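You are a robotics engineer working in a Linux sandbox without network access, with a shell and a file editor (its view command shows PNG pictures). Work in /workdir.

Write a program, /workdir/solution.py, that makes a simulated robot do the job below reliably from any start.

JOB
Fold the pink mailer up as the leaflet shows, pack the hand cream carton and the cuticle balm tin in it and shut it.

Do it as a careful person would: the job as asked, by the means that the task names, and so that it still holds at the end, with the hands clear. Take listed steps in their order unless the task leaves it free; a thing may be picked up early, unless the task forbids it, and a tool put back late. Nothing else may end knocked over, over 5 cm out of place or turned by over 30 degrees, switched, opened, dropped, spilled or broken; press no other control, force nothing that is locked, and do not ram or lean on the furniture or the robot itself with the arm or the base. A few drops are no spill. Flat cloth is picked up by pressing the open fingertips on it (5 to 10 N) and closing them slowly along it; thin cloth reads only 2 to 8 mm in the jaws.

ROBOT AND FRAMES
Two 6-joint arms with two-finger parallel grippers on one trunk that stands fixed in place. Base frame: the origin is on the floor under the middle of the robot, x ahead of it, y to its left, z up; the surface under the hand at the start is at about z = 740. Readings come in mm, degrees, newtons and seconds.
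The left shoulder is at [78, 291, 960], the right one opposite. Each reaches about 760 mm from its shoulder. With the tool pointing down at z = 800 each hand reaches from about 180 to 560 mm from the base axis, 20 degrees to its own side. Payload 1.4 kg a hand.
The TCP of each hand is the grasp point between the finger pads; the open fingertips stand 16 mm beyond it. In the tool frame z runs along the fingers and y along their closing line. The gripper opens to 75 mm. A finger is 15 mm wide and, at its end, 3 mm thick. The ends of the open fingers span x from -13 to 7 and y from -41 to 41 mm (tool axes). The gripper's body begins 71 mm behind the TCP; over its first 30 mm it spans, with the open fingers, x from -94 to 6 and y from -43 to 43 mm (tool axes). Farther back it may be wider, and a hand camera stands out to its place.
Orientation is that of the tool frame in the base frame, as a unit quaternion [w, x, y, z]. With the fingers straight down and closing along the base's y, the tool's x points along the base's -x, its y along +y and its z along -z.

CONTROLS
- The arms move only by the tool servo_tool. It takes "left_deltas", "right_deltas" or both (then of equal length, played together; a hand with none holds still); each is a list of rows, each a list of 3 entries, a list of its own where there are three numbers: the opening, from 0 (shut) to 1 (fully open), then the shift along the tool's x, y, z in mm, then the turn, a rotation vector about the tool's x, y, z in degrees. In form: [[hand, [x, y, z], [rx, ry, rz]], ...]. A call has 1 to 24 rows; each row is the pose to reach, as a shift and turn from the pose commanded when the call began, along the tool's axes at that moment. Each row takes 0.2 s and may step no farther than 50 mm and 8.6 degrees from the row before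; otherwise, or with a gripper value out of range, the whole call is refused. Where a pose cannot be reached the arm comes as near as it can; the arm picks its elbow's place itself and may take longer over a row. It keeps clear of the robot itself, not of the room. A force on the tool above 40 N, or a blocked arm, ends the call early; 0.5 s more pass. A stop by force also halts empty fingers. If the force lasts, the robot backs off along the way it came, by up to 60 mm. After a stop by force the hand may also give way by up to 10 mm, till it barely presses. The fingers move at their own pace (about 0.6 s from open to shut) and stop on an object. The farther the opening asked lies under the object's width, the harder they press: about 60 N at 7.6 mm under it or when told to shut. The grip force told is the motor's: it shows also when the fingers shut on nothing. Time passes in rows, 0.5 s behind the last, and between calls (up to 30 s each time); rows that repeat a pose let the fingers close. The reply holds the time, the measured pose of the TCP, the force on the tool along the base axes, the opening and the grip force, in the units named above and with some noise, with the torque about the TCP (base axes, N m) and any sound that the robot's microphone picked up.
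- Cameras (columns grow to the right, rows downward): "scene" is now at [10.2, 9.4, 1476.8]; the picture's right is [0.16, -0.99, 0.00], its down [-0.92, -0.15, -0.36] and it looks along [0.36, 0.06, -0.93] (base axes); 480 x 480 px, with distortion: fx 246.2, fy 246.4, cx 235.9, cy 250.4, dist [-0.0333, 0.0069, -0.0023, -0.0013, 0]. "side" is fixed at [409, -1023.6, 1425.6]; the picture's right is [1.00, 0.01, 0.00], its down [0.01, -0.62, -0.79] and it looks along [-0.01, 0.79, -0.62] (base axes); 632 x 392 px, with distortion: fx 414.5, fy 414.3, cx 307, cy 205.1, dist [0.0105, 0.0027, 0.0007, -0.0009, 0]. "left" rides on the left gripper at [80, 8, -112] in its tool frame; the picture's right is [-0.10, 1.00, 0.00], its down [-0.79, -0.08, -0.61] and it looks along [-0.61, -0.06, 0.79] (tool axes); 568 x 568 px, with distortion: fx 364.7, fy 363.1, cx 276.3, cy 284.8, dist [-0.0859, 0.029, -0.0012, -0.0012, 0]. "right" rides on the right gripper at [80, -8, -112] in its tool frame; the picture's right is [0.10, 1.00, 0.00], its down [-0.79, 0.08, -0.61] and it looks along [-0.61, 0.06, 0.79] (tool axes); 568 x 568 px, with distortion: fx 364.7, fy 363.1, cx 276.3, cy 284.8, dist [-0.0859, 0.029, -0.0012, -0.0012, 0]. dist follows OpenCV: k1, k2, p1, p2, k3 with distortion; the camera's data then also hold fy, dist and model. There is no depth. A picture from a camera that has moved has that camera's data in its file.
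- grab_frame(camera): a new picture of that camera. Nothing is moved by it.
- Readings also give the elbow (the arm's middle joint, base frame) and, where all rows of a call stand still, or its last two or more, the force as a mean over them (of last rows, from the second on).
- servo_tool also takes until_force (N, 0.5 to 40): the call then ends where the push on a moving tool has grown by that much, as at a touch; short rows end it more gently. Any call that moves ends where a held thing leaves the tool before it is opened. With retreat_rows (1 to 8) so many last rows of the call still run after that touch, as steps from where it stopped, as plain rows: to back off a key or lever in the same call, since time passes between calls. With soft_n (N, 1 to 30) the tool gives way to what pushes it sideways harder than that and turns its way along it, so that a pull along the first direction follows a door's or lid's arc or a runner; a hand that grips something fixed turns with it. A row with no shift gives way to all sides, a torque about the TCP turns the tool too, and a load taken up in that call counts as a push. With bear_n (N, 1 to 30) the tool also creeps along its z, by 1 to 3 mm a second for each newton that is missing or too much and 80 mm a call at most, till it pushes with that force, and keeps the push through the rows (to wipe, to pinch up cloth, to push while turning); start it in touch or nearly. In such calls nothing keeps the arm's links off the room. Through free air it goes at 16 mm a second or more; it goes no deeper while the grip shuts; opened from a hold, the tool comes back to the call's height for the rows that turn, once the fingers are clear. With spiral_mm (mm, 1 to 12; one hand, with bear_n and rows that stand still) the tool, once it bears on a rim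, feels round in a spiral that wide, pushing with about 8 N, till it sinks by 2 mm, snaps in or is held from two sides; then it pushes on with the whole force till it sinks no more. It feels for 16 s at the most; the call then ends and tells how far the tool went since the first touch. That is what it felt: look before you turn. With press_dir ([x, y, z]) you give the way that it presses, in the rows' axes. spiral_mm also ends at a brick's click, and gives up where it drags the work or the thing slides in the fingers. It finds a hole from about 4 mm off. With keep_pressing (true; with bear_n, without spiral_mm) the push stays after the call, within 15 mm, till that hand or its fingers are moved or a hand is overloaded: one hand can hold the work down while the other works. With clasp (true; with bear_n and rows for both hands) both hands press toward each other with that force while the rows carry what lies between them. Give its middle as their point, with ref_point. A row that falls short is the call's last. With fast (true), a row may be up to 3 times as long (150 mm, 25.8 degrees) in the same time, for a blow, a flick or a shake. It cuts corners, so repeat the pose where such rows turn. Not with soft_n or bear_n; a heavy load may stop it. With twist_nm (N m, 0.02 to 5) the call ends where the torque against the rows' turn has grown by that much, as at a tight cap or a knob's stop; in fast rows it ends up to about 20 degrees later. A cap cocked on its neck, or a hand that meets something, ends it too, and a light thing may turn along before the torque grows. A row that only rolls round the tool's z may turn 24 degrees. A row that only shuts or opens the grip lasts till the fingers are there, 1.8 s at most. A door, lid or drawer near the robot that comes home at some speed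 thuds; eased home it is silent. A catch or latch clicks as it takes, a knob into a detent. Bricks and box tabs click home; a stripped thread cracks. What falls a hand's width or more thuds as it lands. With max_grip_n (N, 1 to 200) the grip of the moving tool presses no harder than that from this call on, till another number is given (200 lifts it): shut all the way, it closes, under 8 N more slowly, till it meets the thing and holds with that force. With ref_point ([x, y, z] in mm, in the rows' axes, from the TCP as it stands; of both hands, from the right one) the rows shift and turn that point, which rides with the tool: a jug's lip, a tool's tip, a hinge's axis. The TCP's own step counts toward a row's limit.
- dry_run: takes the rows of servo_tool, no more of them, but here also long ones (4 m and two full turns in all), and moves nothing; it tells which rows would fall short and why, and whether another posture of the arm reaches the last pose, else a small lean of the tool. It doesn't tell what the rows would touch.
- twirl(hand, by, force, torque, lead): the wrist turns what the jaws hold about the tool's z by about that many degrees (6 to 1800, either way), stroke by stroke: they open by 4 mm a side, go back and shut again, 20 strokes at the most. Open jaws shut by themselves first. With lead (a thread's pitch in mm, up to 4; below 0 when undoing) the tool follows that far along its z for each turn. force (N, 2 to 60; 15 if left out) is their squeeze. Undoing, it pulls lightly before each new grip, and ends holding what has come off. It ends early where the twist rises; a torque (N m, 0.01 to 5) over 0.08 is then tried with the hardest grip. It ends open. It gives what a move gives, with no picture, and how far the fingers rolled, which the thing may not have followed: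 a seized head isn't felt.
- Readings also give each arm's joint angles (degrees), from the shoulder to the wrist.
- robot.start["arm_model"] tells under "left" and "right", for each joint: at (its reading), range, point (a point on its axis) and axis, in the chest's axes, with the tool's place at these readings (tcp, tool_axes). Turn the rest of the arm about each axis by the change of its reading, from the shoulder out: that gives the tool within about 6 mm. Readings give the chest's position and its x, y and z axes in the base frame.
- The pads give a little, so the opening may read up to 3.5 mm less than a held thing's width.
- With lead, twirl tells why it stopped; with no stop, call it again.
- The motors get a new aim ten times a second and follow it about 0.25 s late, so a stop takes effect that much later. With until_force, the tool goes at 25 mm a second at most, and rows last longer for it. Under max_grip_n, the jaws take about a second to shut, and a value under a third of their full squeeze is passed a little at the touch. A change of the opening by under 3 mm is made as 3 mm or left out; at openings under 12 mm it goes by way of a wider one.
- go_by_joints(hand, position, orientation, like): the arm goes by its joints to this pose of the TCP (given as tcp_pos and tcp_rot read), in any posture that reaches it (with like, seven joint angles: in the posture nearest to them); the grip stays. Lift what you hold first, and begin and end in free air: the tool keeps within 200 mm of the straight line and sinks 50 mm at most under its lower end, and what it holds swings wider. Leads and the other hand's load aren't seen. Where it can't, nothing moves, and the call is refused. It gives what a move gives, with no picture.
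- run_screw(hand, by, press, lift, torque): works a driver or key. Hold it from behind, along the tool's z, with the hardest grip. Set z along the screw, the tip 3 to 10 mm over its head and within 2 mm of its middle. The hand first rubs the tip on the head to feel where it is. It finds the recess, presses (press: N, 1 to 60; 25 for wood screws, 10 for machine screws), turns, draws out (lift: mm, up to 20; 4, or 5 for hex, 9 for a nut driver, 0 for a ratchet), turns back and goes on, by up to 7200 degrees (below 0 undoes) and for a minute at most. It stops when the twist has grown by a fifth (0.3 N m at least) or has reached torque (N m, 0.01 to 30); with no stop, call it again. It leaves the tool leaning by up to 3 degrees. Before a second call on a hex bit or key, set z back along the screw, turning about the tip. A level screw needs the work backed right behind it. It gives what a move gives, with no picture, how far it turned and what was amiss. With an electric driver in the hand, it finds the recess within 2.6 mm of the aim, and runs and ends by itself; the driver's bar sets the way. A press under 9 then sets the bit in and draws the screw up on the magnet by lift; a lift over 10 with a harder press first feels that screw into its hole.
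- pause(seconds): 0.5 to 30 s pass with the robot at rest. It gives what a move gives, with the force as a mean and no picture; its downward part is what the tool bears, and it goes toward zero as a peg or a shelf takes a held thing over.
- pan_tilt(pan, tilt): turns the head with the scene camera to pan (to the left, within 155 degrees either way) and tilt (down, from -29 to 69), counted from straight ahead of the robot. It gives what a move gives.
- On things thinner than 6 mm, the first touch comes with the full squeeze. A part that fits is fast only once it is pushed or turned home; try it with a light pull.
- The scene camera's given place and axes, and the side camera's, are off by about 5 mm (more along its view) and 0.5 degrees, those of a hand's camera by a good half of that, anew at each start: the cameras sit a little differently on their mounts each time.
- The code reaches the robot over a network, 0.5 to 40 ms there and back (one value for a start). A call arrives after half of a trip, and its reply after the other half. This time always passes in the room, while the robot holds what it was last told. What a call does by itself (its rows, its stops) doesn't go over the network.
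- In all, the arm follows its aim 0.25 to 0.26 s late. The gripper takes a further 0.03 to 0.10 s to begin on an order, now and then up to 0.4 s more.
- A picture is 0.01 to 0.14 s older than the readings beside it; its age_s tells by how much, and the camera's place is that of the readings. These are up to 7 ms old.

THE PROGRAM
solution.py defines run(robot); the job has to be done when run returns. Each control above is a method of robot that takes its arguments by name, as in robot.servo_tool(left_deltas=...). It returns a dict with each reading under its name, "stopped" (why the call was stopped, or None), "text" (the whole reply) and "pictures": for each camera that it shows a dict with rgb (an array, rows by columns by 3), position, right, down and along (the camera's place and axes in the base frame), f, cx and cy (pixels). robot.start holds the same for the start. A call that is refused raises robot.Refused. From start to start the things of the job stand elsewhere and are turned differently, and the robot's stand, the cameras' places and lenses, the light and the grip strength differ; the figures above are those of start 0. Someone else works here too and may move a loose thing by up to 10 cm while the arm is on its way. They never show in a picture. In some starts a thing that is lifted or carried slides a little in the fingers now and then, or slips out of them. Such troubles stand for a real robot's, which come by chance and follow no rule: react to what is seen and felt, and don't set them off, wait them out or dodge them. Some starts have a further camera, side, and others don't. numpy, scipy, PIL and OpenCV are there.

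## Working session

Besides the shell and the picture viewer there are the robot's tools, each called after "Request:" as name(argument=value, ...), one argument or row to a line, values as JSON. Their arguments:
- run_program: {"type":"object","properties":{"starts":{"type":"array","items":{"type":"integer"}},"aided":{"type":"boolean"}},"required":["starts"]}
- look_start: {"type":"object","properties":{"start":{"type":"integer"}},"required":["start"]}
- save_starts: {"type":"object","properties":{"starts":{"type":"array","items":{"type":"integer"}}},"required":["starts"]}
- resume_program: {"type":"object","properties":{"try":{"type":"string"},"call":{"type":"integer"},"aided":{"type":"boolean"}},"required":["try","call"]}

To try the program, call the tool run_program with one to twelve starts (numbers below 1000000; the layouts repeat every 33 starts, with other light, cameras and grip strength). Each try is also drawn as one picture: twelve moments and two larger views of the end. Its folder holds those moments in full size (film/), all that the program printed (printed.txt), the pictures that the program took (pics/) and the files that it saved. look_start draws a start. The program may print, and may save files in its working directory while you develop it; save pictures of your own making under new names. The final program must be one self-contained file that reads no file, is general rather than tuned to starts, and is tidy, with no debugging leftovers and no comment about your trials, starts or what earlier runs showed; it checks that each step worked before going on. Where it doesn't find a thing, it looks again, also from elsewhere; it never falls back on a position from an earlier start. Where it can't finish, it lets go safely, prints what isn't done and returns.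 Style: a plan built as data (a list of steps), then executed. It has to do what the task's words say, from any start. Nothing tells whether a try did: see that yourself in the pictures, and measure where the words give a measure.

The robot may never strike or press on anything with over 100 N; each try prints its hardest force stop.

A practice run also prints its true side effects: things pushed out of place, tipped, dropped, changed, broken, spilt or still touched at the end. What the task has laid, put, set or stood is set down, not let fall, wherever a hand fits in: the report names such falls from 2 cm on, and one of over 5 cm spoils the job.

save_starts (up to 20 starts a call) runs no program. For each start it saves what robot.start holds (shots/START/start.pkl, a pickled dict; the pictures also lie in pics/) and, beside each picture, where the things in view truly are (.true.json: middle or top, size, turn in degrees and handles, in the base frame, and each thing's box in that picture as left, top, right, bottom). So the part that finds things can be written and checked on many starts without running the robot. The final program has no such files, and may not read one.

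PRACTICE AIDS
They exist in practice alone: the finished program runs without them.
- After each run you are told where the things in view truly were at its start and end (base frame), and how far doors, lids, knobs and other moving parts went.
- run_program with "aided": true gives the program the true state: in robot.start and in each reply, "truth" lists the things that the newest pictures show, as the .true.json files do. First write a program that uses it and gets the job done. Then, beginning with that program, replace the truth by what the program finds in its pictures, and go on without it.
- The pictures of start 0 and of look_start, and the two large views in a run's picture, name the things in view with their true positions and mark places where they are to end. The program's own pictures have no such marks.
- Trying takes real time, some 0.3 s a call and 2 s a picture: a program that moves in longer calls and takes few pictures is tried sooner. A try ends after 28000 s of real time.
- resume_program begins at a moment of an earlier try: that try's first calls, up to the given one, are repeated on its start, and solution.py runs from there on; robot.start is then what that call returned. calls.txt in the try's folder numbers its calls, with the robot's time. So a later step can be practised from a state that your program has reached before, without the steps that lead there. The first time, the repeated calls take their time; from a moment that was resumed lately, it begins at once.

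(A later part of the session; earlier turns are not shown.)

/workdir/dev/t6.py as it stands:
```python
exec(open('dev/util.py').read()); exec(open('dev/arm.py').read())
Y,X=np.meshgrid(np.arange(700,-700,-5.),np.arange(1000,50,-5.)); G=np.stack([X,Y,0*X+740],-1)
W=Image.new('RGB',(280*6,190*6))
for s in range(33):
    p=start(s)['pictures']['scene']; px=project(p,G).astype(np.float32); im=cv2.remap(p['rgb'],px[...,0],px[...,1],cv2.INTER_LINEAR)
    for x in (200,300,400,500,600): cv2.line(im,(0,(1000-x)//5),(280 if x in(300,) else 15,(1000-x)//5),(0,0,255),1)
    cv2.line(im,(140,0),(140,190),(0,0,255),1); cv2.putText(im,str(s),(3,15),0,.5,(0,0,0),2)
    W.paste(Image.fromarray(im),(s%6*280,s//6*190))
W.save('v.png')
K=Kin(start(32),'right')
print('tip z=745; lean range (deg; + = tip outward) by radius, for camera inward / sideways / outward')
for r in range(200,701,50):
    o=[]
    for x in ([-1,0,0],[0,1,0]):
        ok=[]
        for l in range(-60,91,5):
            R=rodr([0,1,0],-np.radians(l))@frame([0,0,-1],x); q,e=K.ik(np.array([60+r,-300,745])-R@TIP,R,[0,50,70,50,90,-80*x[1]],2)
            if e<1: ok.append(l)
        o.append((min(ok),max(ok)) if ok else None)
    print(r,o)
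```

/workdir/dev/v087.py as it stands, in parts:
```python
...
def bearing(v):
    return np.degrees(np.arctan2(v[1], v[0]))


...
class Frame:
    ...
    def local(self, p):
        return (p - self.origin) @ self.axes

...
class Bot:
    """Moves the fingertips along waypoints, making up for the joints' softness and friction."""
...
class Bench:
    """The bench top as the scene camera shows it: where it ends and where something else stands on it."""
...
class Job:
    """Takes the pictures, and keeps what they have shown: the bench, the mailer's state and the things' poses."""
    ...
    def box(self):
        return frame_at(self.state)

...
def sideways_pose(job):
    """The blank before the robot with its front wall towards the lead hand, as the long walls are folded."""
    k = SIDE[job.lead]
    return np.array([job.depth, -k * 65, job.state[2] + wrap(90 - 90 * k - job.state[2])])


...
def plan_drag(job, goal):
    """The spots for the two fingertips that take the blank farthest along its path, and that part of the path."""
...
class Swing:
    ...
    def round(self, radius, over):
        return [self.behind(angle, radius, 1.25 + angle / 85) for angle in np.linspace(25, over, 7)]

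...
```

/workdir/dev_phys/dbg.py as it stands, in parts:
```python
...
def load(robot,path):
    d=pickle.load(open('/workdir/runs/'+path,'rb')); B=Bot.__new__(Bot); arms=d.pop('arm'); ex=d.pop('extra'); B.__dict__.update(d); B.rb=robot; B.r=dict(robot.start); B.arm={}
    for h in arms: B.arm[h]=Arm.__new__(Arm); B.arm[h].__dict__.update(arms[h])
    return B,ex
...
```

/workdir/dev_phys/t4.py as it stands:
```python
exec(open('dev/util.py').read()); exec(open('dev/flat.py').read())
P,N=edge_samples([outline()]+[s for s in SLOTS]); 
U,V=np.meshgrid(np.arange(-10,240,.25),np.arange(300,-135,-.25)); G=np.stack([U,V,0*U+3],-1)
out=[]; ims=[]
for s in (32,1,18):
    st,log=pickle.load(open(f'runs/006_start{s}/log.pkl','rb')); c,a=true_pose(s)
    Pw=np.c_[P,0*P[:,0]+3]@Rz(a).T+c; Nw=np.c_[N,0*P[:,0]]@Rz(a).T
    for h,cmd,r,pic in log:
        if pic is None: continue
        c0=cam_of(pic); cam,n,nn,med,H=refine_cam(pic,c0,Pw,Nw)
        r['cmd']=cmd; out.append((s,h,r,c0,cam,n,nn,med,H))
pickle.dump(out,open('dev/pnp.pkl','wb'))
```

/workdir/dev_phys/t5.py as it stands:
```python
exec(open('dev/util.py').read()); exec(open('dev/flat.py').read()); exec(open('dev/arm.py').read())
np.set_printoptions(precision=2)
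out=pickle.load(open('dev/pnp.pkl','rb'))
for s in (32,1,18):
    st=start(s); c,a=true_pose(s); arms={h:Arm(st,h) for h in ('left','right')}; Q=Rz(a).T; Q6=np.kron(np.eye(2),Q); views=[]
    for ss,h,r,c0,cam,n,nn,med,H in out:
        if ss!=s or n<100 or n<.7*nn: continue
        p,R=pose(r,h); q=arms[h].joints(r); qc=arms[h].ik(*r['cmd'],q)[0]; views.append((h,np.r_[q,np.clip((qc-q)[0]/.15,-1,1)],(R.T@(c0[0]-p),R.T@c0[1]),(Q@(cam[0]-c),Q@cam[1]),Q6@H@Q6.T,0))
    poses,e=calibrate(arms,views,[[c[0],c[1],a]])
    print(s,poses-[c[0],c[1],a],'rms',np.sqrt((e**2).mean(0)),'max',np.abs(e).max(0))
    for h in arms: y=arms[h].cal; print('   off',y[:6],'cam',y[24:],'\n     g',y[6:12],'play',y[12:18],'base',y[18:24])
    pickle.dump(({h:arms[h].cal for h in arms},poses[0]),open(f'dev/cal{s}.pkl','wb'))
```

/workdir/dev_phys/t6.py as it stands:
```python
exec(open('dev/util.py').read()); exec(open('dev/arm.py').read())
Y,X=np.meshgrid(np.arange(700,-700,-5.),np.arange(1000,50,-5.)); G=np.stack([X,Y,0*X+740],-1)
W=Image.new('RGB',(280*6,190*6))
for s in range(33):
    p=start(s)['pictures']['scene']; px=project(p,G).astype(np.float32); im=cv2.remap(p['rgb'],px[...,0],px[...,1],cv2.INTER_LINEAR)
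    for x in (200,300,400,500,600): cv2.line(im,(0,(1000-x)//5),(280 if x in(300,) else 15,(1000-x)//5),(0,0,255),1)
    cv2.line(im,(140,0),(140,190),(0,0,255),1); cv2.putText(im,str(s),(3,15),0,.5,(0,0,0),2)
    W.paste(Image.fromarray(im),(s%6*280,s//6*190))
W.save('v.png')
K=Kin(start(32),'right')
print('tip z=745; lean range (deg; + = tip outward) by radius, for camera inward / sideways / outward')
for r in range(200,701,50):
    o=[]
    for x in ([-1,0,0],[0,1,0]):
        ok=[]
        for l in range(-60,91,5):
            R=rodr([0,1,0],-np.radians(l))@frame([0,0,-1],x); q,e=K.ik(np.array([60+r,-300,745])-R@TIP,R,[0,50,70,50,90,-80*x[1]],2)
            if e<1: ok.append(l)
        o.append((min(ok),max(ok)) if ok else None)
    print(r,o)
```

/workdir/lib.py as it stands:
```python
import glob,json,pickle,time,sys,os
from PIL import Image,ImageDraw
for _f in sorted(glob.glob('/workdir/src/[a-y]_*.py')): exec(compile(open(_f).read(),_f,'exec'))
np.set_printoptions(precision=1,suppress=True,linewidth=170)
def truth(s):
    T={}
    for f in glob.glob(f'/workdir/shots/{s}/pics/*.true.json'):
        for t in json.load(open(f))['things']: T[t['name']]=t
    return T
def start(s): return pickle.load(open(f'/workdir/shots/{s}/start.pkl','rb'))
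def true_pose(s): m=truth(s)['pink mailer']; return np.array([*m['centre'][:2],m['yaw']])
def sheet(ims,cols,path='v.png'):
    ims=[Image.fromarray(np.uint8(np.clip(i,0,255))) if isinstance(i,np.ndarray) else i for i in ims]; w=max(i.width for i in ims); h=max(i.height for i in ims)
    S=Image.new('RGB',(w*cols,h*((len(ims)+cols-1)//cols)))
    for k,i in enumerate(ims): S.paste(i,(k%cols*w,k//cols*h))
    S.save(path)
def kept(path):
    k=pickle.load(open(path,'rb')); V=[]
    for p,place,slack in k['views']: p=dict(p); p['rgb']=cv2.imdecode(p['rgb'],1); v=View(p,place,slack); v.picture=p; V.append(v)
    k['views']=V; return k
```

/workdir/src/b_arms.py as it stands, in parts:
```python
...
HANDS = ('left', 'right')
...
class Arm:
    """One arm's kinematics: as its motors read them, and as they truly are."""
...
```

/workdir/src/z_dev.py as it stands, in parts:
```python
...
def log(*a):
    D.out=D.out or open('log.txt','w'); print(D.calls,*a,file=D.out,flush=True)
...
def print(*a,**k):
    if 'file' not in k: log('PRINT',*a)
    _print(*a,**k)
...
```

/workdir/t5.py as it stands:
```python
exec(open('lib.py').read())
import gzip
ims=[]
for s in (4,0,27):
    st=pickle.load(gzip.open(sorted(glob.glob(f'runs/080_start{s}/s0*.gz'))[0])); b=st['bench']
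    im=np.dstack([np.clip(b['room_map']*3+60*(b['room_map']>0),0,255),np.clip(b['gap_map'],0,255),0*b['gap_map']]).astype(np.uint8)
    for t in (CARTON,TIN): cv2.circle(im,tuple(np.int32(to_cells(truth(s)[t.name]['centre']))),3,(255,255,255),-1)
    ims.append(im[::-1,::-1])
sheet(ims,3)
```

```bash
cd /workdir && cat t8.py | head -20; cat > st.py <<'P'
exec(open('lib.py').read())
import gzip
def load_job(pattern):
    s=pickle.load(gzip.open(sorted(glob.glob(pattern))[0])); job=Job.__new__(Job); vars(job).update(s['job']); job.bench=Bench.__new__(Bench); vars(job.bench).update(s['bench']); job.bot=b=Bot.__new__(Bot); vars(b).update(s['bot']); b.readings=s['readings']; b.arm={}
    for h in HANDS: b.arm[h]=Arm.__new__(Arm); vars(b.arm[h]).update(s['arm'][h])
    return job
P
python3 - <<'P'
exec(open('st.py').read())
for n in ('0124','0135','0146','0156','0176','0186'):
    job=load_job(f'runs/088_start51/s{n}*'); goal=sideways_pose(job); tr,end=plan_drag(job,goal)
    print(n,job.state[:3],goal,len(tr['left']),{h:(job.box.local(t[0]),t[0],t[-1]-t[0]) for h,t in tr.items()},end.origin,bearing(end.axes[:,0]))
P
cat src/b_arms.py | sed -n 1,157p
```

```text
import traceback; exec(open('/workdir/lib.py').read()); exec(open('/workdir/fk.py').read())
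Arm.give=lambda s,q,p:np.zeros(6)
for thing,yaw in ((CARTON,60),(CARTON,90),(CARTON,0),(TIN,0)):
  for x in (165,180,195,215,240):
    row=''
    for y in range(10,560,60):
        r=Fake(9); job=Job(r); job.park(); job.state=np.r_[400,0,0,np.zeros(16)]; job.things={thing.name:np.array([x,y,yaw],float)}; job.view=lambda *a:None
        globals()['search_thing']=lambda v,b,t,p,*a:(p,1)
        try:
            g=next(grasps(job,thing,(20,35,5,45,-10,-25,50),(0,28) if thing is CARTON else (0,)),None)
            if g: pick(job,thing,*g); row+='G'
            else: slide_thing(job,thing); row+='s'
            if any('#' in k[1] for k in r.found): row=row[:-1]+'#'
        except Trouble as e: row+='G' if 'grip missed' in str(e) else 'r' if 'out of' in str(e) else traceback.extract_tb(e.__traceback__)[1].name[0].upper()+str(traceback.extract_tb(e.__traceback__)[1].lineno%100)
        row+=' '
    print(thing.name[-3:],yaw,x,row)
0124 [426.9  72.1 279.8] [390. -65. 360.] 21 {'left': (array([-116.,   88.,    3.]), array([494. , 201.3, 743. ]), array([-211.5, -125.8,    0. ])), 'right': (array([116., -88.,   3.]), array([359.9, -57.2, 743. ]), array([  16. , -143.2,    0. ]))} [329.2 -62.4 740. ] -34.10406705844369
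0135 [345.4 -31.8 315.7] [390. -65. 360.] 21 {'left': (array([  0., 255.,   3.]), array([523.4, 150.7, 743. ]), array([-155.4,   36.4,    0. ])), 'right': (array([116., -88.,   3.]), array([ 366.9, -175.8,  743. ]), array([156. ,  35.7,   0. ]))} [397.5 -66.1 740. ] 6.644080937249855
0146 [356.  -62.3 351.2] [390. -65. 360.] 21 {'left': (array([  0., 255.,   3.]), array([394.9, 189.8, 743. ]), array([-5.7, -0.1,  0. ])), 'right': (array([-116.,   88.,    3.]), array([254.8,  42.4, 743. ]), array([ 22.3, -22.3,   0. ]))} [395.1 -65.3 740. ] 1.3149112164370618
0156 [358.3 -62.8 351.7] [390. -65. 360.] 21 {'left': (array([  0., 255.,   3.]), array([395.1, 189.5, 743. ]), array([-5.9,  0.2,  0. ])), 'right': (array([-116.,   88.,    3.]), array([256.2,  41. , 743. ]), array([ 20.7, -20.7,   0. ]))} [394.8 -65.2 740. ] 1.2442745131322857
0176 [359.2 -63.3 352. ] [390. -65. 360.] 21 {'left': (array([ -0., 255.,   3.]), array([394.8, 189.2, 743. ]), array([-5.5,  0.7,  0. ])), 'right': (array([-125.,   -0.,    3.]), array([235.4, -45.9, 743. ]), array([ 34.2, -21.9,   0. ]))} [394.6 -65.1 740. ] 1.2045492624965317
0186 [364.8 -64.5 353.3] [390. -65. 360.] 21 {'left': (array([  0., 255.,   3.]), array([394.7, 188.7, 743. ]), array([-5.4,  1.3,  0. ])), 'right': (array([-116.,   88.,    3.]), array([259.9,  36.4, 743. ]), array([ 16.3, -15.5,   0. ]))} [393.8 -65.  740. ] 1.0094377476739167


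# ================================================================================================================= arms

HANDS = ('left', 'right')
OTHER = {'left': 'right', 'right': 'left'}
SIDE = {'left': -1, 'right': 1}                     # the sign of u on a hand's side, with the lid away from the robot
JOINTS = [0, 1, 3, 4, 5, 6]                         # of the seven readings, those that move
TIP = np.array([0, 0, 16.0])                        # from the TCP to the fingertips
STIFFNESS = np.array([80, 80, 80, 10, 10, 10.0])    # N m per radian
FRICTION = np.array([.24, .8, .5, .35, .42, .42])   # how far a joint trails its command
TRAIL = FRICTION + [.12, 0, 0, 0, 0, 0]             # the same, with the play of the first joint
BIAS = np.array([0, 0, -.1, 0, 0, 0])
LEVER = 300.0                                       # turns of a camera are counted in mm at this distance

# What calibration finds: joint offsets, sag per N m, play, base shift, base tilt, camera shift, camera turn.
CAL_MEAN = np.r_[np.zeros(6), 0, .04, .06, .27, .27, 0, .12, .05, .05, .22, .15, .05, 0, 0, 0, 0, -.5, 0, np.zeros(6)]
CAL_SIGMA = np.r_[.8, .6, .6, 1.5, 1.5, 1.5, 1e-3, .03, .05, .15, .15, 1e-3, .07, .05, .05, .15, .15, .15,
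                  1.5, 1.5, 1.5, .3, .7, .05, 3.5, 2.5, 4, .3, .3, .3]

# Points round the hand, from the fingertips in the tool's axes: camera, rails and wrist.
HAND_HULL = np.array([[80 + x, y, z - 128] for x in (-20, 20) for y in (-20, 20) for z in (-20, 20)]
                     + [[x, y, z] for x in (-94, 6) for y in (-50, 50) for z in (-80, -110)]
                     + [[x, y, -210] for x in (-84, -4) for y in (-40, 40)] + [[0, 0, 0]], float)
WRIST = np.array([-44, 0, -160.0])


def clear_of_plate(tip, tool, margin=0):
    """Whether the hand keeps off the plate that the arms stand on."""
    hull = tip + HAND_HULL @ tool.T
    return not ((hull[:, 0] < 168 + margin) & (hull[:, 2] < 852 + margin)).any()


def read_pose(readings, hand):
    w, x, y, z = readings[hand + '_tcp_rot']
    return np.array(readings[hand + '_tcp_pos']), Rotation.from_quat([x, y, z, w]).as_matrix()


def read_camera(picture):
    return np.array(picture['position']), nearest_rotation(np.c_[picture['right'], picture['down'], picture['along']])


class Arm:
    """One arm's kinematics: as its motors read them, and as they truly are."""

    def __init__(self, start, hand):
        model, chest, axes = start['arm_model'][hand], np.array(start['chest position']), np.array(start['chest axes'])
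        self.at, self.range = np.array(model['at'])[JOINTS], np.array(model['range'])[JOINTS]
        self.points = np.array(model['point'])[JOINTS] @ axes + chest
        self.axes = np.array([unit(a) for a in np.array(model['axis'])[JOINTS]]) @ axes
        self.tcp, self.tool = model['tcp'] @ axes + chest, nearest_rotation((model['tool_axes'] @ axes).T)
        self.foot = self.points[0] * [1, 1, 0]
        self.cal = CAL_MEAN.copy()

    def chain(self, q):
        """The TCP, the tool's axes, and each joint's point and axis."""
        rot, shift, points, axes = np.eye(3), np.zeros(3), [], []
        for point, axis, angle in zip(self.points, self.axes, q - self.at):
            points.append(rot @ point + shift)
            axes.append(rot @ axis)
            rot = rot @ turn(axis, angle)
            shift = points[-1] - rot @ point
        return rot @ self.tcp + shift, rot @ self.tool, np.array(points), np.array(axes)

    def pose(self, q):
        return self.chain(q)[:2]

    def clip(self, q, margin=.5):
        return np.clip(q, self.range[:, 0] + margin, self.range[:, 1] - margin)

    def inverse(self, tcp, tool, q, margin=0):
        for _ in range(40):
            p, rot, points, axes = self.chain(q)
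            error = np.r_[tcp - p, 150 * to_rotvec(tool @ rot.T)]
            if length(error) < .05:
                break
            jac = np.r_[np.cross(axes, p - points).T, 150 * axes.T]
            step = np.degrees(np.linalg.solve(jac.T @ jac + 30 * np.eye(6), jac.T @ error))
            q = self.clip(q + step * min(1, 25 / np.abs(step).max()), margin)
        return q, length(error)

    def gravity(self, q):
        """The torque of the arm's own weight on each joint."""
        p, rot, points, axes = self.chain(q)
        centres = np.array([points[1:3].mean(0), points[2:4].mean(0), points[4], points[5], p + rot @ [-40, 0, -90]])
        masses, torque = np.array([1.3, 1.0, .45, .4, .7]), np.zeros(6)
        for j in range(1, 6):
            moment = masses[j - 1:] @ (centres[j - 1:] - points[j])
            torque[j] = 9.81e-3 * (moment[0] * axes[j, 1] - moment[1] * axes[j, 0])
        return torque

    def true_chain(self, q, lag=0):
        """As chain, with offsets, sag and play; lag tells on which side of its play the first joint rests."""
        load, cal = self.gravity(q), self.cal
        play = np.r_[-lag, np.tanh(load[1:] / .1)]
        p, rot, points, axes = self.chain(q + cal[:6] + cal[6:12] * load + cal[12:18] * play)
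        tilt, base = from_rotvec(np.radians(cal[21:24])), self.points[0]
        shift = base + cal[18:21] - tilt @ base
        return tilt @ p + shift, tilt @ rot, points @ tilt.T + shift, axes @ tilt.T, load, play

    def solve(self, tip, tool, q=None):
        """The readings at which the fingertips truly have this pose, with the elbow bent and the hand clear of the
        robot; None if there are none."""
        if q is None:
            q = np.array([-bearing(tip - self.foot), 45, 75, 45, 90, 0.0])
        tcp = tip - tool @ TIP
        q, error = self.inverse(tcp, tool, q)
        for _ in range(2):
            (p, rot), (true_p, true_rot) = self.pose(q), self.true_chain(q)[:2]
            q, error = self.inverse(tcp + p - true_p, tool @ true_rot.T @ rot, q, 1.5)
        from_shoulder = np.linalg.norm(tip + HAND_HULL @ tool.T - self.chain(q)[2][1], axis=1).min()
        return q if error < 1 and q[2] > 30 and from_shoulder > 80 and clear_of_plate(tip, tool) else None

    def between(self, first, last, t):
        """A posture on the way from one to another, raised where the joints alone would let the hand dip."""
        q = first + (last - first) * t
        p, tool = self.pose(q)
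        dip = (1 - t) * self.pose(first)[0][2] + t * self.pose(last)[0][2] - p[2]
        return self.inverse(p + dip * UP, tool, q, 1.5)[0] if dip > 1 else q

    def give(self, q, push):
        """How far the soft joints give way under a force and torque at the fingertips."""
        p, rot, points, axes = self.chain(q)
        return np.degrees(np.c_[np.cross(axes, p + rot @ TIP - points) / 1000, axes] @ push / STIFFNESS)

    def camera(self, q, lag, mount):
        """The true place of the hand's camera, and how it changes with the calibration."""
        p, rot, points, axes, load, play = self.true_chain(q, lag)
        at = p + rot @ (mount[0] + self.cal[24:27])
        look = rot @ from_rotvec(np.radians(self.cal[27:30])) @ mount[1]
        degree, zero = np.pi / 180, np.zeros((3, 3))
        joints = np.r_[np.cross(axes, at - points).T, LEVER * axes.T] * degree
        tilt = np.r_[-skew(at - self.points[0]), LEVER * np.eye(3)] * degree
        return (at, look), np.c_[joints, joints * load, joints * play, np.r_[np.eye(3), zero], tilt,
                                 np.r_[rot, zero], np.r_[zero, LEVER * degree * rot]]

    def reach(self, p):
        return length((p - self.foot)[:2])

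    def outward(self, p):
        return unit((p - self.foot) * [1, 1, 0])

    def radial(self, p, lean=None):
        """The tool at p with its camera towards the arm's foot and its tip leaning outwards."""
        lean = max(-10, (self.reach(p) - 375) / 5) if lean is None else lean
        return tool_axes(self.outward(p) * sin(lean) - UP * cos(lean), -self.outward(p))

    def eased(self, p, tool):
        """The tool, leaned outwards as far as the wrist and the elbow need at p."""
        possible = []
        for lean in range(0, 70, 3):
            leaned = turn(np.cross(self.outward(p), UP), lean) @ tool
            q = self.solve(p, leaned)
            if q is not None and q[3] < 82 and q[2] > 38:
                return leaned
            possible += [leaned] * (q is not None)
        return possible[0] if possible else tool
```

```bash
cd /workdir; python3 - <<'P'
exec(open('lib.py').read())
R=[]
for d in sorted(glob.glob('runs/08[1578]_start*')):
    row=[]
    for cam in ('left','right','scene'):
        fs=sorted(glob.glob(f'{d}/pics/*_{cam}.png'))
        fs=[f for f in fs if int(os.path.basename(f)[:3])<150][1:14:2]
        im=np.array([np.array(Image.open(f).convert('RGB')) for f in fs]).reshape(-1,3).astype(float)
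        l=im.mean(1); top=im[l>np.percentile(l,60)]
        row.append(f"{cam[0]} {np.median(top,0).round().astype(int)} sat{(im[:,0]>250).mean()*100:3.0f}/{(im.min(1)>245).mean()*100:2.0f}")
    print(d[5:],*row)
P
cat fake.py; cat t6.py
```

```text
081_start0 l [214 163 153] sat  1/ 0 r [226 175 156] sat  4/ 0 s [187 166 148] sat  0/ 0
081_start1 l [228 167 163] sat  4/ 0 r [248 181 165] sat 18/ 0 s [194 182 163] sat  0/ 0
081_start27 l [209 157 151] sat  1/ 0 r [228 173 164] sat  3/ 0 s [187 173 151] sat  0/ 0
081_start29 l [224 163 154] sat  3/ 0 r [220 160 150] sat  1/ 0 s [195 176 153] sat  0/ 0
081_start4 l [203 145 123] sat  1/ 0 r [190 150 132] sat  0/ 0 s [187 172 146] sat  2/ 0
081_start7 l [207 151 135] sat  0/ 0 r [235 177 164] sat  6/ 0 s [199 172 141] sat  2/ 0
085_start35 l [212 159 141] sat  2/ 0 r [226 168 153] sat  4/ 0 s [183 168 142] sat  0/ 0
085_start36 l [203 159 146] sat  0/ 0 r [242 196 177] sat 12/ 0 s [255 255 254] sat 55/34
085_start38 l [177 140 133] sat  0/ 0 r [195 154 147] sat  0/ 0 s [177 170 159] sat  0/ 0
085_start39 l [207 157 151] sat  0/ 0 r [222 171 157] sat  2/ 0 s [186 170 149] sat  0/ 0
085_start41 l [209 155 141] sat  0/ 0 r [210 155 147] sat  0/ 0 s [183 169 147] sat  0/ 0
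085_start42 l [213 162 151] sat  2/ 0 r [219 167 158] sat  1/ 0 s [189 174 155] sat  0/ 0
085_start43 l [225 171 161] sat  4/ 0 r [215 161 155] sat  2/ 0 s [193 180 160] sat  0/ 0
085_start44 l [239 173 152] sat 10/ 0 r [247 187 167] sat 16/ 0 s [237 209 180] sat  5/ 1
085_start45 l [238 176 160] sat 10/ 0 r [211 163 150] sat  0/ 0 s [204 182 154] sat  1/ 0
085_start46 l [203 155 154] sat  0/ 0 r [202 151 145] sat  0/ 0 s [182 168 154] sat  0/ 0
087_start47 l [204 150 135] sat  0/ 0 r [222 162 148] sat  4/ 0 s [196 170 142] sat  1/ 0
087_start48 l [230 172 156] sat  3/ 0 r [255 240 218] sat 54/ 8 s [192 180 155] sat  0/ 0
087_start49 l [218 149 137] sat  3/ 0 r [181 140 136] sat  0/ 0 s [180 168 155] sat  1/ 1
087_start51 l [236 177 167] sat  9/ 0 r [212 160 154] sat  2/ 0 s [207 195 177] sat  3/ 2
087_start52 l [235 185 174] sat  7/ 0 r [217 169 158] sat  0/ 0 s [228 209 184] sat  5/ 3
087_start53 l [245 185 163] sat 15/ 0 r [253 184 165] sat 25/ 0 s [221 187 153] sat  3/ 0
087_start54 l [217 164 156] sat  2/ 0 r [194 147 140] sat  0/ 0 s [179 161 139] sat  0/ 0
087_start55 l [239 191 181] sat 11/ 0 r [239 192 184] sat  7/ 0 s [204 187 163] sat  0/ 0
087_start56 l [217 169 158] sat  1/ 0 r [196 156 148] sat  0/ 0 s [150 134 119] sat  0/ 0
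087_start57 l [209 163 163] sat  0/ 0 r [213 171 162] sat  0/ 0 s [176 173 153] sat  0/ 1
087_start58 l [252 190 186] sat 23/ 1 r [184 146 140] sat  0/ 0 s [211 203 184] sat  3/ 3
087_start59 l [221 161 152] sat  3/ 0 r [229 172 160] sat  3/ 0 s [186 168 144] sat  0/ 0
088_start30 l [239 176 159] sat 10/ 0 r [228 175 162] sat  2/ 0 s [199 176 148] sat  0/ 0
088_start31 l [215 161 156] sat  1/ 0 r [253 192 186] sat 23/ 1 s [185 166 146] sat  1/ 0
088_start51 l [236 177 167] sat  9/ 0 r [212 161 154] sat  2/ 0 s [207 195 177] sat  3/ 2
# python3 fake.py START [first-step substring] : kinematic run of the whole plan
exec(open('/workdir/lib.py').read()); exec(open('/workdir/fk.py').read())
def fake_run(s,quiet=False,upto=None,edge=None):
    r=Fake(s); job=Job(r); T=truth(s); job.state=np.r_[true_pose(s),np.zeros(16)]
    pic=start(s)['pictures']['scene']; job.bench=b=Bench(View(pic,read_camera(pic),SCENE_SLACK),job.state); job.depth=edge or max(390,b.edge+100); job.lead='left' if 80<job.state[2]%360<260 else 'right'
    P=map_points(); Y=T['pink mailer']['centre'][1]; b.room_map=np.float32(np.clip(np.minimum(P[...,0]-b.edge,620-abs(P[...,1])),0,None))
    b.gap_map[:int(560/4)]=np.maximum(b.gap_map[:int(560/4)],20); b.gap_map[:,int(800/4):]=np.maximum(b.gap_map[:,int(800/4):],20)
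    job.things={t.name:np.r_[T[t.name]['centre'][:2],T[t.name]['yaw']] for t in (CARTON,TIN)}; job.park()
    job.interpret=job.refine=job.view=lambda *a:None; globals()['seek_thing']=lambda *a:None; globals()['search_thing']=lambda v,b,t,p,*a:(np.r_[job.box.point(t.u,2,0)[:2],p[2]+90] if len(a)>1 else p,1)
    op=job.bot.opening; job.bot.opening=lambda h:30; seen=[job.state.copy()]; r.state=lambda:seen[0] if not quiet else None
    r.moving=lambda:[i for n in job.moved for i in carried_by(n)] if 'look' not in r.tag else (); job.interpret=lambda v:job.moved.clear(); job.seen=job.state
    def pull(job,thing): p=job.things[thing.name]; pull0(job,thing); job.things[thing.name]=p; p[0]+=28; p[2]+=38*np.sign(wrap(-2*p[2]))
    def slide(job,thing): p=job.things[thing.name]; slide0(job,thing); a=job.bot.arm[hand_for(p)]; o=frame_at(p).origin; p[:2]+=(50*a.outward(o)*np.sign(400-a.reach(o)))[:2]; job.things[thing.name]=p; done.append('slid')
    globals()['slide_thing']=slide
    globals()['turn_carton']=pull; done=[]
    def seat(bot,*a): seat0(bot,*a); bot.clicks+=2
    globals()['seat_tabs']=seat
    def att(job,step):
        r.tag=step.name; t=r.t; job.tries[step.name]+=1; done.append(step.name.split()[0]+step.name.split()[2][0]); seen[0]=job.state.copy()
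        try: step.action(job,*step.argument); seen[0]=job.state.copy(); r.tag+=' (look)'; job.look()
        except Trouble as e: print(s,'TROUBLE',step.name,e,traceback.extract_tb(e.__traceback__)[1].lineno); job.bot.restart()
        if not quiet: print(f'{step.name} {r.t-t:.0f}s',job.state[:3])
        r.report('#' if quiet else '')
    globals()['attempt']=att
    try:
        for st in PLAN[1:upto]: achieve(job,st)
    except Trouble as e: print(s,e)
    print(s,*done,round(r.t),r.n)
import traceback; pull0=turn_carton; slide0=slide_thing; seat0=seat_tabs; Arm.give=lambda s,q,p:np.zeros(6)
if __name__=='__main__': fake_run(int(sys.argv[1]),'q' in sys.argv,int(sys.argv[-1]) if len(sys.argv)>2 and sys.argv[-1]!='q' else None)
# t6.py k-file [true|prior|fit] [zoom]: overlay of a look
exec(open('lib.py').read())
def overlay(v,state,place,zoom=2,pad=25):
    px=np.vstack([v.project(c,place) for c in panel_corners(state)]); lo=np.clip(px.min(0)-pad,0,None).astype(int); hi=np.minimum(px.max(0)+pad,v.light.shape[::-1]).astype(int)
    z=zoom*300/max(hi-lo); im=cv2.resize(v.picture['rgb'][lo[1]:hi[1],lo[0]:hi[0]],None,fx=z,fy=z,interpolation=cv2.INTER_CUBIC)
    rim=match_rim(state,v,place,3); P=v.project(placed(panel_frames(state),rim.points,rim.index),place) if len(rim.index) else []
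    for p,q,w,k in zip(P,rim.pixels,rim.weight,rim.kind):
        c=(128,128,128) if w!=w else (255,0,0) if w==0 else [(0,255,0),(0,255,255),(255,255,0)][k]; cv2.circle(im,tuple(np.int32((p-lo+.5)*z)),1,c,-1)
    return im
def job_of(k):
    j=Job.__new__(Job); j.state=k['prior'].copy(); j.moved=set(k.get('moved',())); j.fixed=k.get('fixed',set()); j.seen=k.get('seen',k['prior']); return j
if __name__=='__main__':
    k=kept(sys.argv[1]); j=job_of(k); mode=sys.argv[2] if len(sys.argv)>2 else 'fit'
    if mode=='fit': j.interpret(k['views'])
    if mode=='true': j.state=np.where(np.isnan(k['true']),k['prior'],k['true'])
    f=fit_mailer(j.state,np.r_[.01,np.zeros(18)],k['views']); print(j.state,f.matched,f.share); print(k['true'])
    sheet([overlay(v,j.state,p,float(sys.argv[3]) if len(sys.argv)>3 else 1.8) for v,p in zip(k['views'],f.places)],3)
```

Request:
save_starts(
  starts=[1000,1001,1002,1003,1004,1005,1006,1007,1008,1009,1010,1011,1012,1013,1014,1015,1016,1017,1018,1019],
)

```text
shots/1000: start.pkl, pics/000_scene.true.json, pics/000_right.true.json, pics/000_left.true.json, pics/000_side.true.json
shots/1001: start.pkl, pics/000_scene.true.json, pics/000_right.true.json, pics/000_left.true.json, pics/000_side.true.json
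shots/1002: start.pkl, pics/000_scene.true.json, pics/000_right.true.json, pics/000_left.true.json, pics/000_side.true.json
shots/1003: start.pkl, pics/000_scene.true.json, pics/000_right.true.json, pics/000_left.true.json, pics/000_side.true.json
shots/1004: start.pkl, pics/000_scene.true.json, pics/000_right.true.json, pics/000_left.true.json, pics/000_side.true.json
shots/1005: start.pkl, pics/000_scene.true.json, pics/000_right.true.json, pics/000_left.true.json, pics/000_side.true.json
shots/1006: start.pkl, pics/000_scene.true.json, pics/000_right.true.json, pics/000_left.true.json, pics/000_side.true.json
shots/1007: start.pkl, pics/000_scene.true.json, pics/000_right.true.json, pics/000_left.true.json, pics/000_side.true.json
shots/1008: start.pkl, pics/000_scene.true.json, pics/000_right.true.json, pics/000_left.true.json, pics/000_side.true.json
shots/1009: start.pkl, pics/000_scene.true.json, pics/000_right.true.json, pics/000_left.true.json, pics/000_side.true.json
shots/1010: start.pkl, pics/000_scene.true.json, pics/000_right.true.json, pics/000_left.true.json, pics/000_side.true.json
shots/1011: start.pkl, pics/000_scene.true.json, pics/000_right.true.json, pics/000_left.true.json, pics/000_side.true.json
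shots/1012: start.pkl, pics/000_scene.true.json, pics/000_right.true.json, pics/000_left.true.json, pics/000_side.true.json
shots/1013: start.pkl, pics/000_scene.true.json, pics/000_right.true.json, pics/000_left.true.json, pics/000_side.true.json
shots/1014: start.pkl, pics/000_scene.true.json, pics/000_right.true.json, pics/000_left.true.json, pics/000_side.true.json
shots/1015: start.pkl, pics/000_scene.true.json, pics/000_right.true.json, pics/000_left.true.json, pics/000_side.true.json
shots/1016: start.pkl, pics/000_scene.true.json, pics/000_right.true.json, pics/000_left.true.json, pics/000_side.true.json
shots/1017: start.pkl, pics/000_scene.true.json, pics/000_right.true.json, pics/000_left.true.json, pics/000_side.true.json
shots/1018: start.pkl, pics/000_scene.true.json, pics/000_right.true.json, pics/000_left.true.json, pics/000_side.true.json
shots/1019: start.pkl, pics/000_scene.true.json, pics/000_right.true.json, pics/000_left.true.json, pics/000_side.true.json
```

```bash
cd /workdir; ls shots | wc -l; cat t2.py t4.py t5.py | cut -c1-260 | head -40
```

```text
53
exec(open('/workdir/fake.py').read().replace("if __name__=='__main__'","if 0"))
REC=[]; chk=Fake.check
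def check(s,m):
    if s.tag in('roll the left side in','fold the left ears in','set the walls upright') and 'left' in m: REC.append((s.tag,s.q['left'].copy(),s.w['left'],s.state().copy()))
Fake.check=check; fake_run(3,False,17) if 0 else None
import io,contextlib
with contextlib.redirect_stdout(io.StringIO()): fake_run(3,False,17)
st=start(3); A={h:Arm(st,h) for h in HANDS}; x=REC[-1][3]; box=frame_at(x)
L=[(parts(A['left'],q,w),A['left'].pose(q)) for t,q,w,_ in REC[::2]]; L=[l for l in L if box.local(l[1][0])[0]>-130]; print(len(L))
LW=np.array([p+Q@[-44,0,-144] for _,(p,Q) in L]); LP=np.vstack([np.c_[p,np.full(len(p),r)] for P,_ in L for n,(p,r) in P.items() if n not in('forearm',)]); LP=LP[box.local(LP[:,:3])[:,0]>-75]
S=[changed(x,{'right front ear':95,'right back ear':95,'front':88,'back':88,'right outer':90,'right top':85,'right inner':95,'tuck':30,'lid':3}),changed(x,{'right front ear':0,'right back ear':0,'front':80,'back':80,'tuck':30,'lid':3,'right outer':0,'right top
def cloud(x):
    out=[]
    for n,f in panel_frames(x).items():
        if n=='floor' or 'left' in n: continue
        o=np.float32(PANELS[n].outline); g=[(u,v,1.5) for u in np.linspace(o[:,0].min(),o[:,0].max(),int(np.ptp(o[:,0])/4)+2) for v in np.linspace(o[:,1].min(),o[:,1].max(),int(np.ptp(o[:,1])/4)+2) if cv2.pointPolygonTest(o,(u,v),True)>-.1]; out+=[f.point(*p) 
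    return np.array(out)
from scipy.spatial import cKDTree
tree=cKDTree(np.vstack([cloud(s) for s in S])); trees=[(cKDTree(LP[LP[:,3]==r,:3]),r) for r in set(LP[:,3])]
def ev(u,v,a,b,c):
    tool=box.tool([-a,b,-1],[c,-1,0]); q=A['right'].solve(box.point(u,v,3),tool)
    if q is None or q[3]>84: return [-99]*3,''
    P=parts(A['right'],q,0); p,Q=A['right'].pose(q); d={n:tree.query(p_)[0].min()-r-1.5 for n,(p_,r) in P.items()}
    return [d['housing'],min(v for n,v in d.items() if n!='housing'),np.linalg.norm(LW-(p+Q@[-44,0,-144]),axis=1).min()-147,min(t.query(p_)[0].min()-r-r2 for p_,r in P.values() for t,r2 in trees)],min((n for n in d if n!='housing'),key=d.get)




for tk in (30,22,15):
  tree=cKDTree(np.vstack([cloud(changed(s,{'tuck':tk})) for s in S])); print(tk)
  for c in [(5,-22,.24,.3,0),(-5,-15,.55,.45,0),(-12,-22,.6,.3,0),(-15,-15,.6,.4,0),(-15,-10,.6,.5,0),(-15,0,.6,.6,0),(-15,8,.62,.75,0),(-15,12,.62,.85,0),(-15,12,.66,.85,.2),(-22,17,.78,1,0)]:
    e=ev(*c); print(c,np.round(e[0]),e[1])
exec(open('lib.py').read()); import gzip
np.set_printoptions(precision=2)
for d in sys.argv[1:]:
  for f in sorted(glob.glob(f'runs/{d}/s0*.gz')):
    s=pickle.load(gzip.open(f)); b=s['bot']; r=s['readings']
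    print(f.split('/')[-1][:12],*[f"{h[0]} {b['sent_q'][h]-np.array(r[h+'_joint angles'])[JOINTS]} {b['sent'][h][0]-r[h+'_tcp_pos']}" for h in HANDS])
exec(open('lib.py').read())
import gzip
```

Request:
save_starts(
  starts=[1020,1021,1022,1023,1024,1025,1026,1027,1028,1029,1030,1031,1032,1033,1034,1035,1036,1037,1038,1039],
)

```text
shots/1020: start.pkl, pics/000_scene.true.json, pics/000_right.true.json, pics/000_left.true.json, pics/000_side.true.json
shots/1021: start.pkl, pics/000_scene.true.json, pics/000_right.true.json, pics/000_left.true.json, pics/000_side.true.json
shots/1022: start.pkl, pics/000_scene.true.json, pics/000_right.true.json, pics/000_left.true.json, pics/000_side.true.json
shots/1023: start.pkl, pics/000_scene.true.json, pics/000_right.true.json, pics/000_left.true.json, pics/000_side.true.json
shots/1024: start.pkl, pics/000_scene.true.json, pics/000_right.true.json, pics/000_left.true.json, pics/000_side.true.json
shots/1025: start.pkl, pics/000_scene.true.json, pics/000_right.true.json, pics/000_left.true.json, pics/000_side.true.json
shots/1026: start.pkl, pics/000_scene.true.json, pics/000_right.true.json, pics/000_left.true.json, pics/000_side.true.json
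shots/1027: start.pkl, pics/000_scene.true.json, pics/000_right.true.json, pics/000_left.true.json, pics/000_side.true.json
shots/1028: start.pkl, pics/000_scene.true.json, pics/000_right.true.json, pics/000_left.true.json, pics/000_side.true.json
shots/1029: start.pkl, pics/000_scene.true.json, pics/000_right.true.json, pics/000_left.true.json, pics/000_side.true.json
shots/1030: start.pkl, pics/000_scene.true.json, pics/000_right.true.json, pics/000_left.true.json, pics/000_side.true.json
shots/1031: start.pkl, pics/000_scene.true.json, pics/000_right.true.json, pics/000_left.true.json, pics/000_side.true.json
shots/1032: start.pkl, pics/000_scene.true.json, pics/000_right.true.json, pics/000_left.true.json, pics/000_side.true.json
shots/1033: start.pkl, pics/000_scene.true.json, pics/000_right.true.json, pics/000_left.true.json, pics/000_side.true.json
shots/1034: start.pkl, pics/000_scene.true.json, pics/000_right.true.json, pics/000_left.true.json, pics/000_side.true.json
shots/1035: start.pkl, pics/000_scene.true.json, pics/000_right.true.json, pics/000_left.true.json, pics/000_side.true.json
shots/1036: start.pkl, pics/000_scene.true.json, pics/000_right.true.json, pics/000_left.true.json, pics/000_side.true.json
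shots/1037: start.pkl, pics/000_scene.true.json, pics/000_right.true.json, pics/000_left.true.json, pics/000_side.true.json
shots/1038: start.pkl, pics/000_scene.true.json, pics/000_right.true.json, pics/000_left.true.json, pics/000_side.true.json
shots/1039: start.pkl, pics/000_scene.true.json, pics/000_right.true.json, pics/000_left.true.json, pics/000_side.true.json
```

Request:
save_starts(
  starts=[1040,1041,1042,1043,1044,1045,1046,1047,1048,1049,1050,1051,1052,1053,1054,1055,1056,1057,1058,1059],
)

```text
shots/1040: start.pkl, pics/000_scene.true.json, pics/000_right.true.json, pics/000_left.true.json, pics/000_side.true.json
shots/1041: start.pkl, pics/000_scene.true.json, pics/000_right.true.json, pics/000_left.true.json, pics/000_side.true.json
shots/1042: start.pkl, pics/000_scene.true.json, pics/000_right.true.json, pics/000_left.true.json, pics/000_side.true.json
shots/1043: start.pkl, pics/000_scene.true.json, pics/000_right.true.json, pics/000_left.true.json, pics/000_side.true.json
shots/1044: start.pkl, pics/000_scene.true.json, pics/000_right.true.json, pics/000_left.true.json, pics/000_side.true.json
shots/1045: start.pkl, pics/000_scene.true.json, pics/000_right.true.json, pics/000_left.true.json, pics/000_side.true.json
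shots/1046: start.pkl, pics/000_scene.true.json, pics/000_right.true.json, pics/000_left.true.json, pics/000_side.true.json
shots/1047: start.pkl, pics/000_scene.true.json, pics/000_right.true.json, pics/000_left.true.json, pics/000_side.true.json
shots/1048: start.pkl, pics/000_scene.true.json, pics/000_right.true.json, pics/000_left.true.json, pics/000_side.true.json
shots/1049: start.pkl, pics/000_scene.true.json, pics/000_right.true.json, pics/000_left.true.json, pics/000_side.true.json
shots/1050: start.pkl, pics/000_scene.true.json, pics/000_right.true.json, pics/000_left.true.json, pics/000_side.true.json
shots/1051: start.pkl, pics/000_scene.true.json, pics/000_right.true.json, pics/000_left.true.json, pics/000_side.true.json
shots/1052: start.pkl, pics/000_scene.true.json, pics/000_right.true.json, pics/000_left.true.json, pics/000_side.true.json
shots/1053: start.pkl, pics/000_scene.true.json, pics/000_right.true.json, pics/000_left.true.json, pics/000_side.true.json
shots/1054: start.pkl, pics/000_scene.true.json, pics/000_right.true.json, pics/000_left.true.json, pics/000_side.true.json
shots/1055: start.pkl, pics/000_scene.true.json, pics/000_right.true.json, pics/000_left.true.json, pics/000_side.true.json
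shots/1056: start.pkl, pics/000_scene.true.json, pics/000_right.true.json, pics/000_left.true.json, pics/000_side.true.json
shots/1057: start.pkl, pics/000_scene.true.json, pics/000_right.true.json, pics/000_left.true.json, pics/000_side.true.json
shots/1058: start.pkl, pics/000_scene.true.json, pics/000_right.true.json, pics/000_left.true.json, pics/000_side.true.json
shots/1059: start.pkl, pics/000_scene.true.json, pics/000_right.true.json, pics/000_left.true.json, pics/000_side.true.json
```

```bash
cd /workdir; cat > u1.py <<'P'
exec(open('lib.py').read())
R=[]
for s in sorted(map(int,os.listdir('shots'))):
    st=start(s)
    for cam in ('left','right','scene'):
        im=st['pictures'][cam]['rgb']; f=im.reshape(-1,3).astype(float); l=f.mean(1); top=np.median(f[l>np.percentile(l,60)],0)
        g=np.float32(im).mean(2); hp=g-cv2.GaussianBlur(g,(0,0),1); 
        R.append((s,cam,np.percentile(l,80),np.log(top[0]/top[2]),np.log(top[0]*top[2]/top[1]**2),np.median(abs(hp)),np.percentile(abs(hp),99.5),(f[:,0]>250).mean()*100,cv2.resize(im,(156,156),interpolation=cv2.INTER_AREA)))
ims=[]
for k,name in zip(range(2,7),['light','warm','magenta','noise','sharp']):
    S=sorted(R,key=lambda r:r[k]); print(name,np.percentile([r[k] for r in R],[0,2,10,50,90,98,100])*(100 if k in(3,4) else 1),[(r[0],r[1][0]) for r in S[:4]+S[-4:]]); ims+=[r[8] for r in S[:4]+S[-4:]]
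print([(r[0],r[1][0],round(r[7])) for r in R if r[7]>25]); sheet(ims,8)
P
python3 u1.py
```

```text
light [128.7 137.8 151.6 172.7 196.1 210.1 218.7] [(1034, 'l'), (16, 'r'), (26, 'l'), (9, 'r'), (1032, 's'), (1057, 's'), (1035, 's'), (1025, 's')]
warm [ 5.5 13.7 19.7 34.3 58.8 64.8 79.4] [(1034, 's'), (1021, 's'), (1027, 's'), (1048, 's'), (1015, 'l'), (1054, 'r'), (1004, 'r'), (3, 'r')]
magenta [-23.9 -17.8 -14.   -5.5  19.   23.3  24.7] [(24, 'r'), (1054, 'l'), (7, 'l'), (1006, 'r'), (22, 'l'), (1040, 'r'), (1053, 'r'), (1028, 'r')]
noise [0.5 0.5 0.6 0.8 1.3 1.4 1.6] [(1023, 'r'), (16, 'r'), (1002, 's'), (1004, 'r'), (1059, 'l'), (1013, 'r'), (13, 's'), (1000, 's')]
sharp [ 8.3  9.5 11.8 21.9 33.1 37.8 45.4] [(24, 'l'), (1054, 'l'), (1050, 'r'), (27, 'l'), (1033, 's'), (24, 'r'), (1057, 's'), (1024, 's')]
[(6, 'l', 29), (6, 'r', 25), (8, 'l', 32), (24, 'r', 40), (1008, 'l', 32)]
```

View /workdir/v.png

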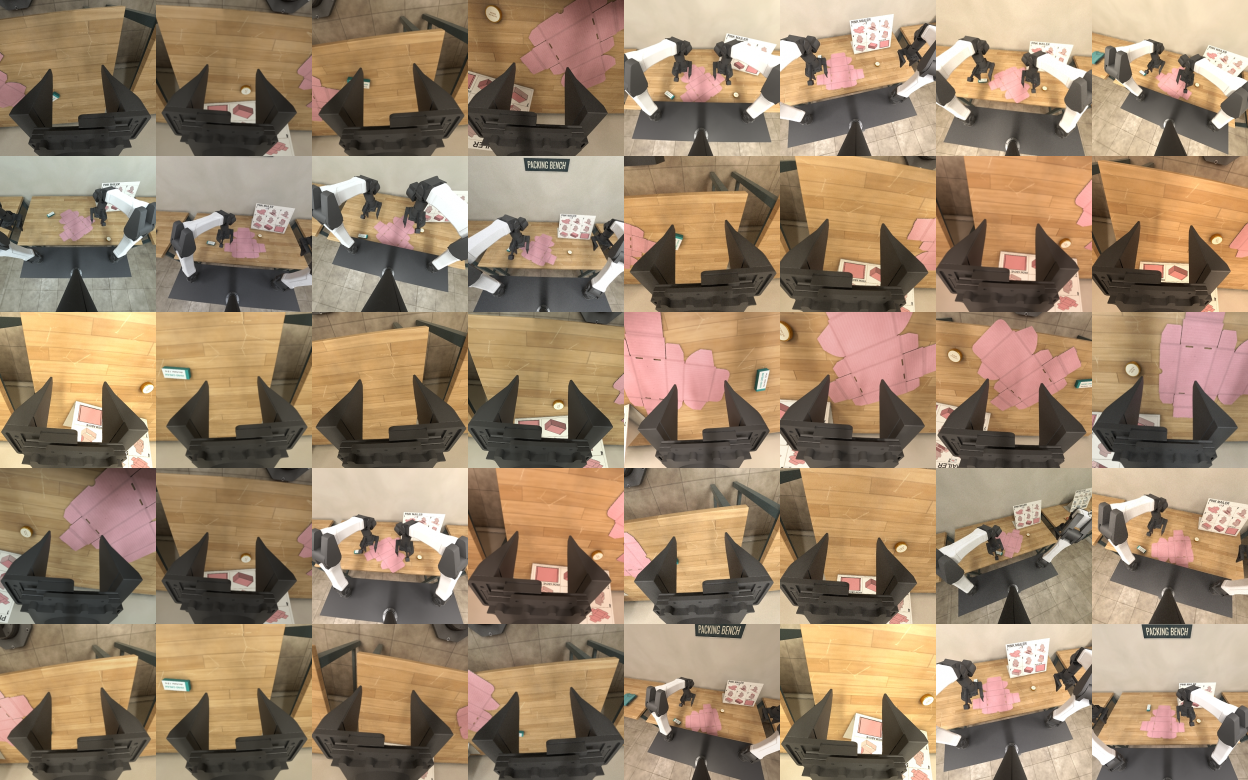

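```bash
cd /workdir && python3 - <<'P'
exec(open('lib.py').read())
ims=[]
for d,cam in (('087_start48','right'),('085_start36','scene')):
    fs=sorted(glob.glob(f'runs/{d}/pics/*_{cam}.png')); print(d,[os.path.basename(f)[:3] for f in fs][:26])
    for f in (fs[:26:2] if cam=='right' else fs[:3]+fs[4::7])[:12]: ims.append(cv2.resize(np.array(Image.open(f).convert('RGB')),(200,200),interpolation=cv2.INTER_AREA))
sheet(ims,6); print(open(fs[0][:-3]+'json').read()[:900])
P
```

```text
087_start48 ['000', '044', '046', '048', '051', '053', '055', '058', '060', '062', '065', '067', '069', '072', '074', '082', '112', '117', '135', '138', '143', '150', '155', '165', '170', '180']
085_start36 ['000', '003', '079', '084', '109', '130', '141', '174', '186', '204', '221', '234', '251', '268', '289', '301', '312', '327', '340', '353', '367', '392', '415', '434', '459', '483']
{"position": [17.3, 19.9, 1484.5], "right": [0.2999, -0.954, 0.0], "down": [-0.8399, -0.264, -0.4743], "along": [0.4524, 0.1422, -0.8804], "f": 212.3, "cx": 235.9, "cy": 250.4, "fy": 212.4, "dist": [-0.0333, 0.0069, -0.0023, -0.0013, 0], "model": "radial", "age_s": 0.097}
```

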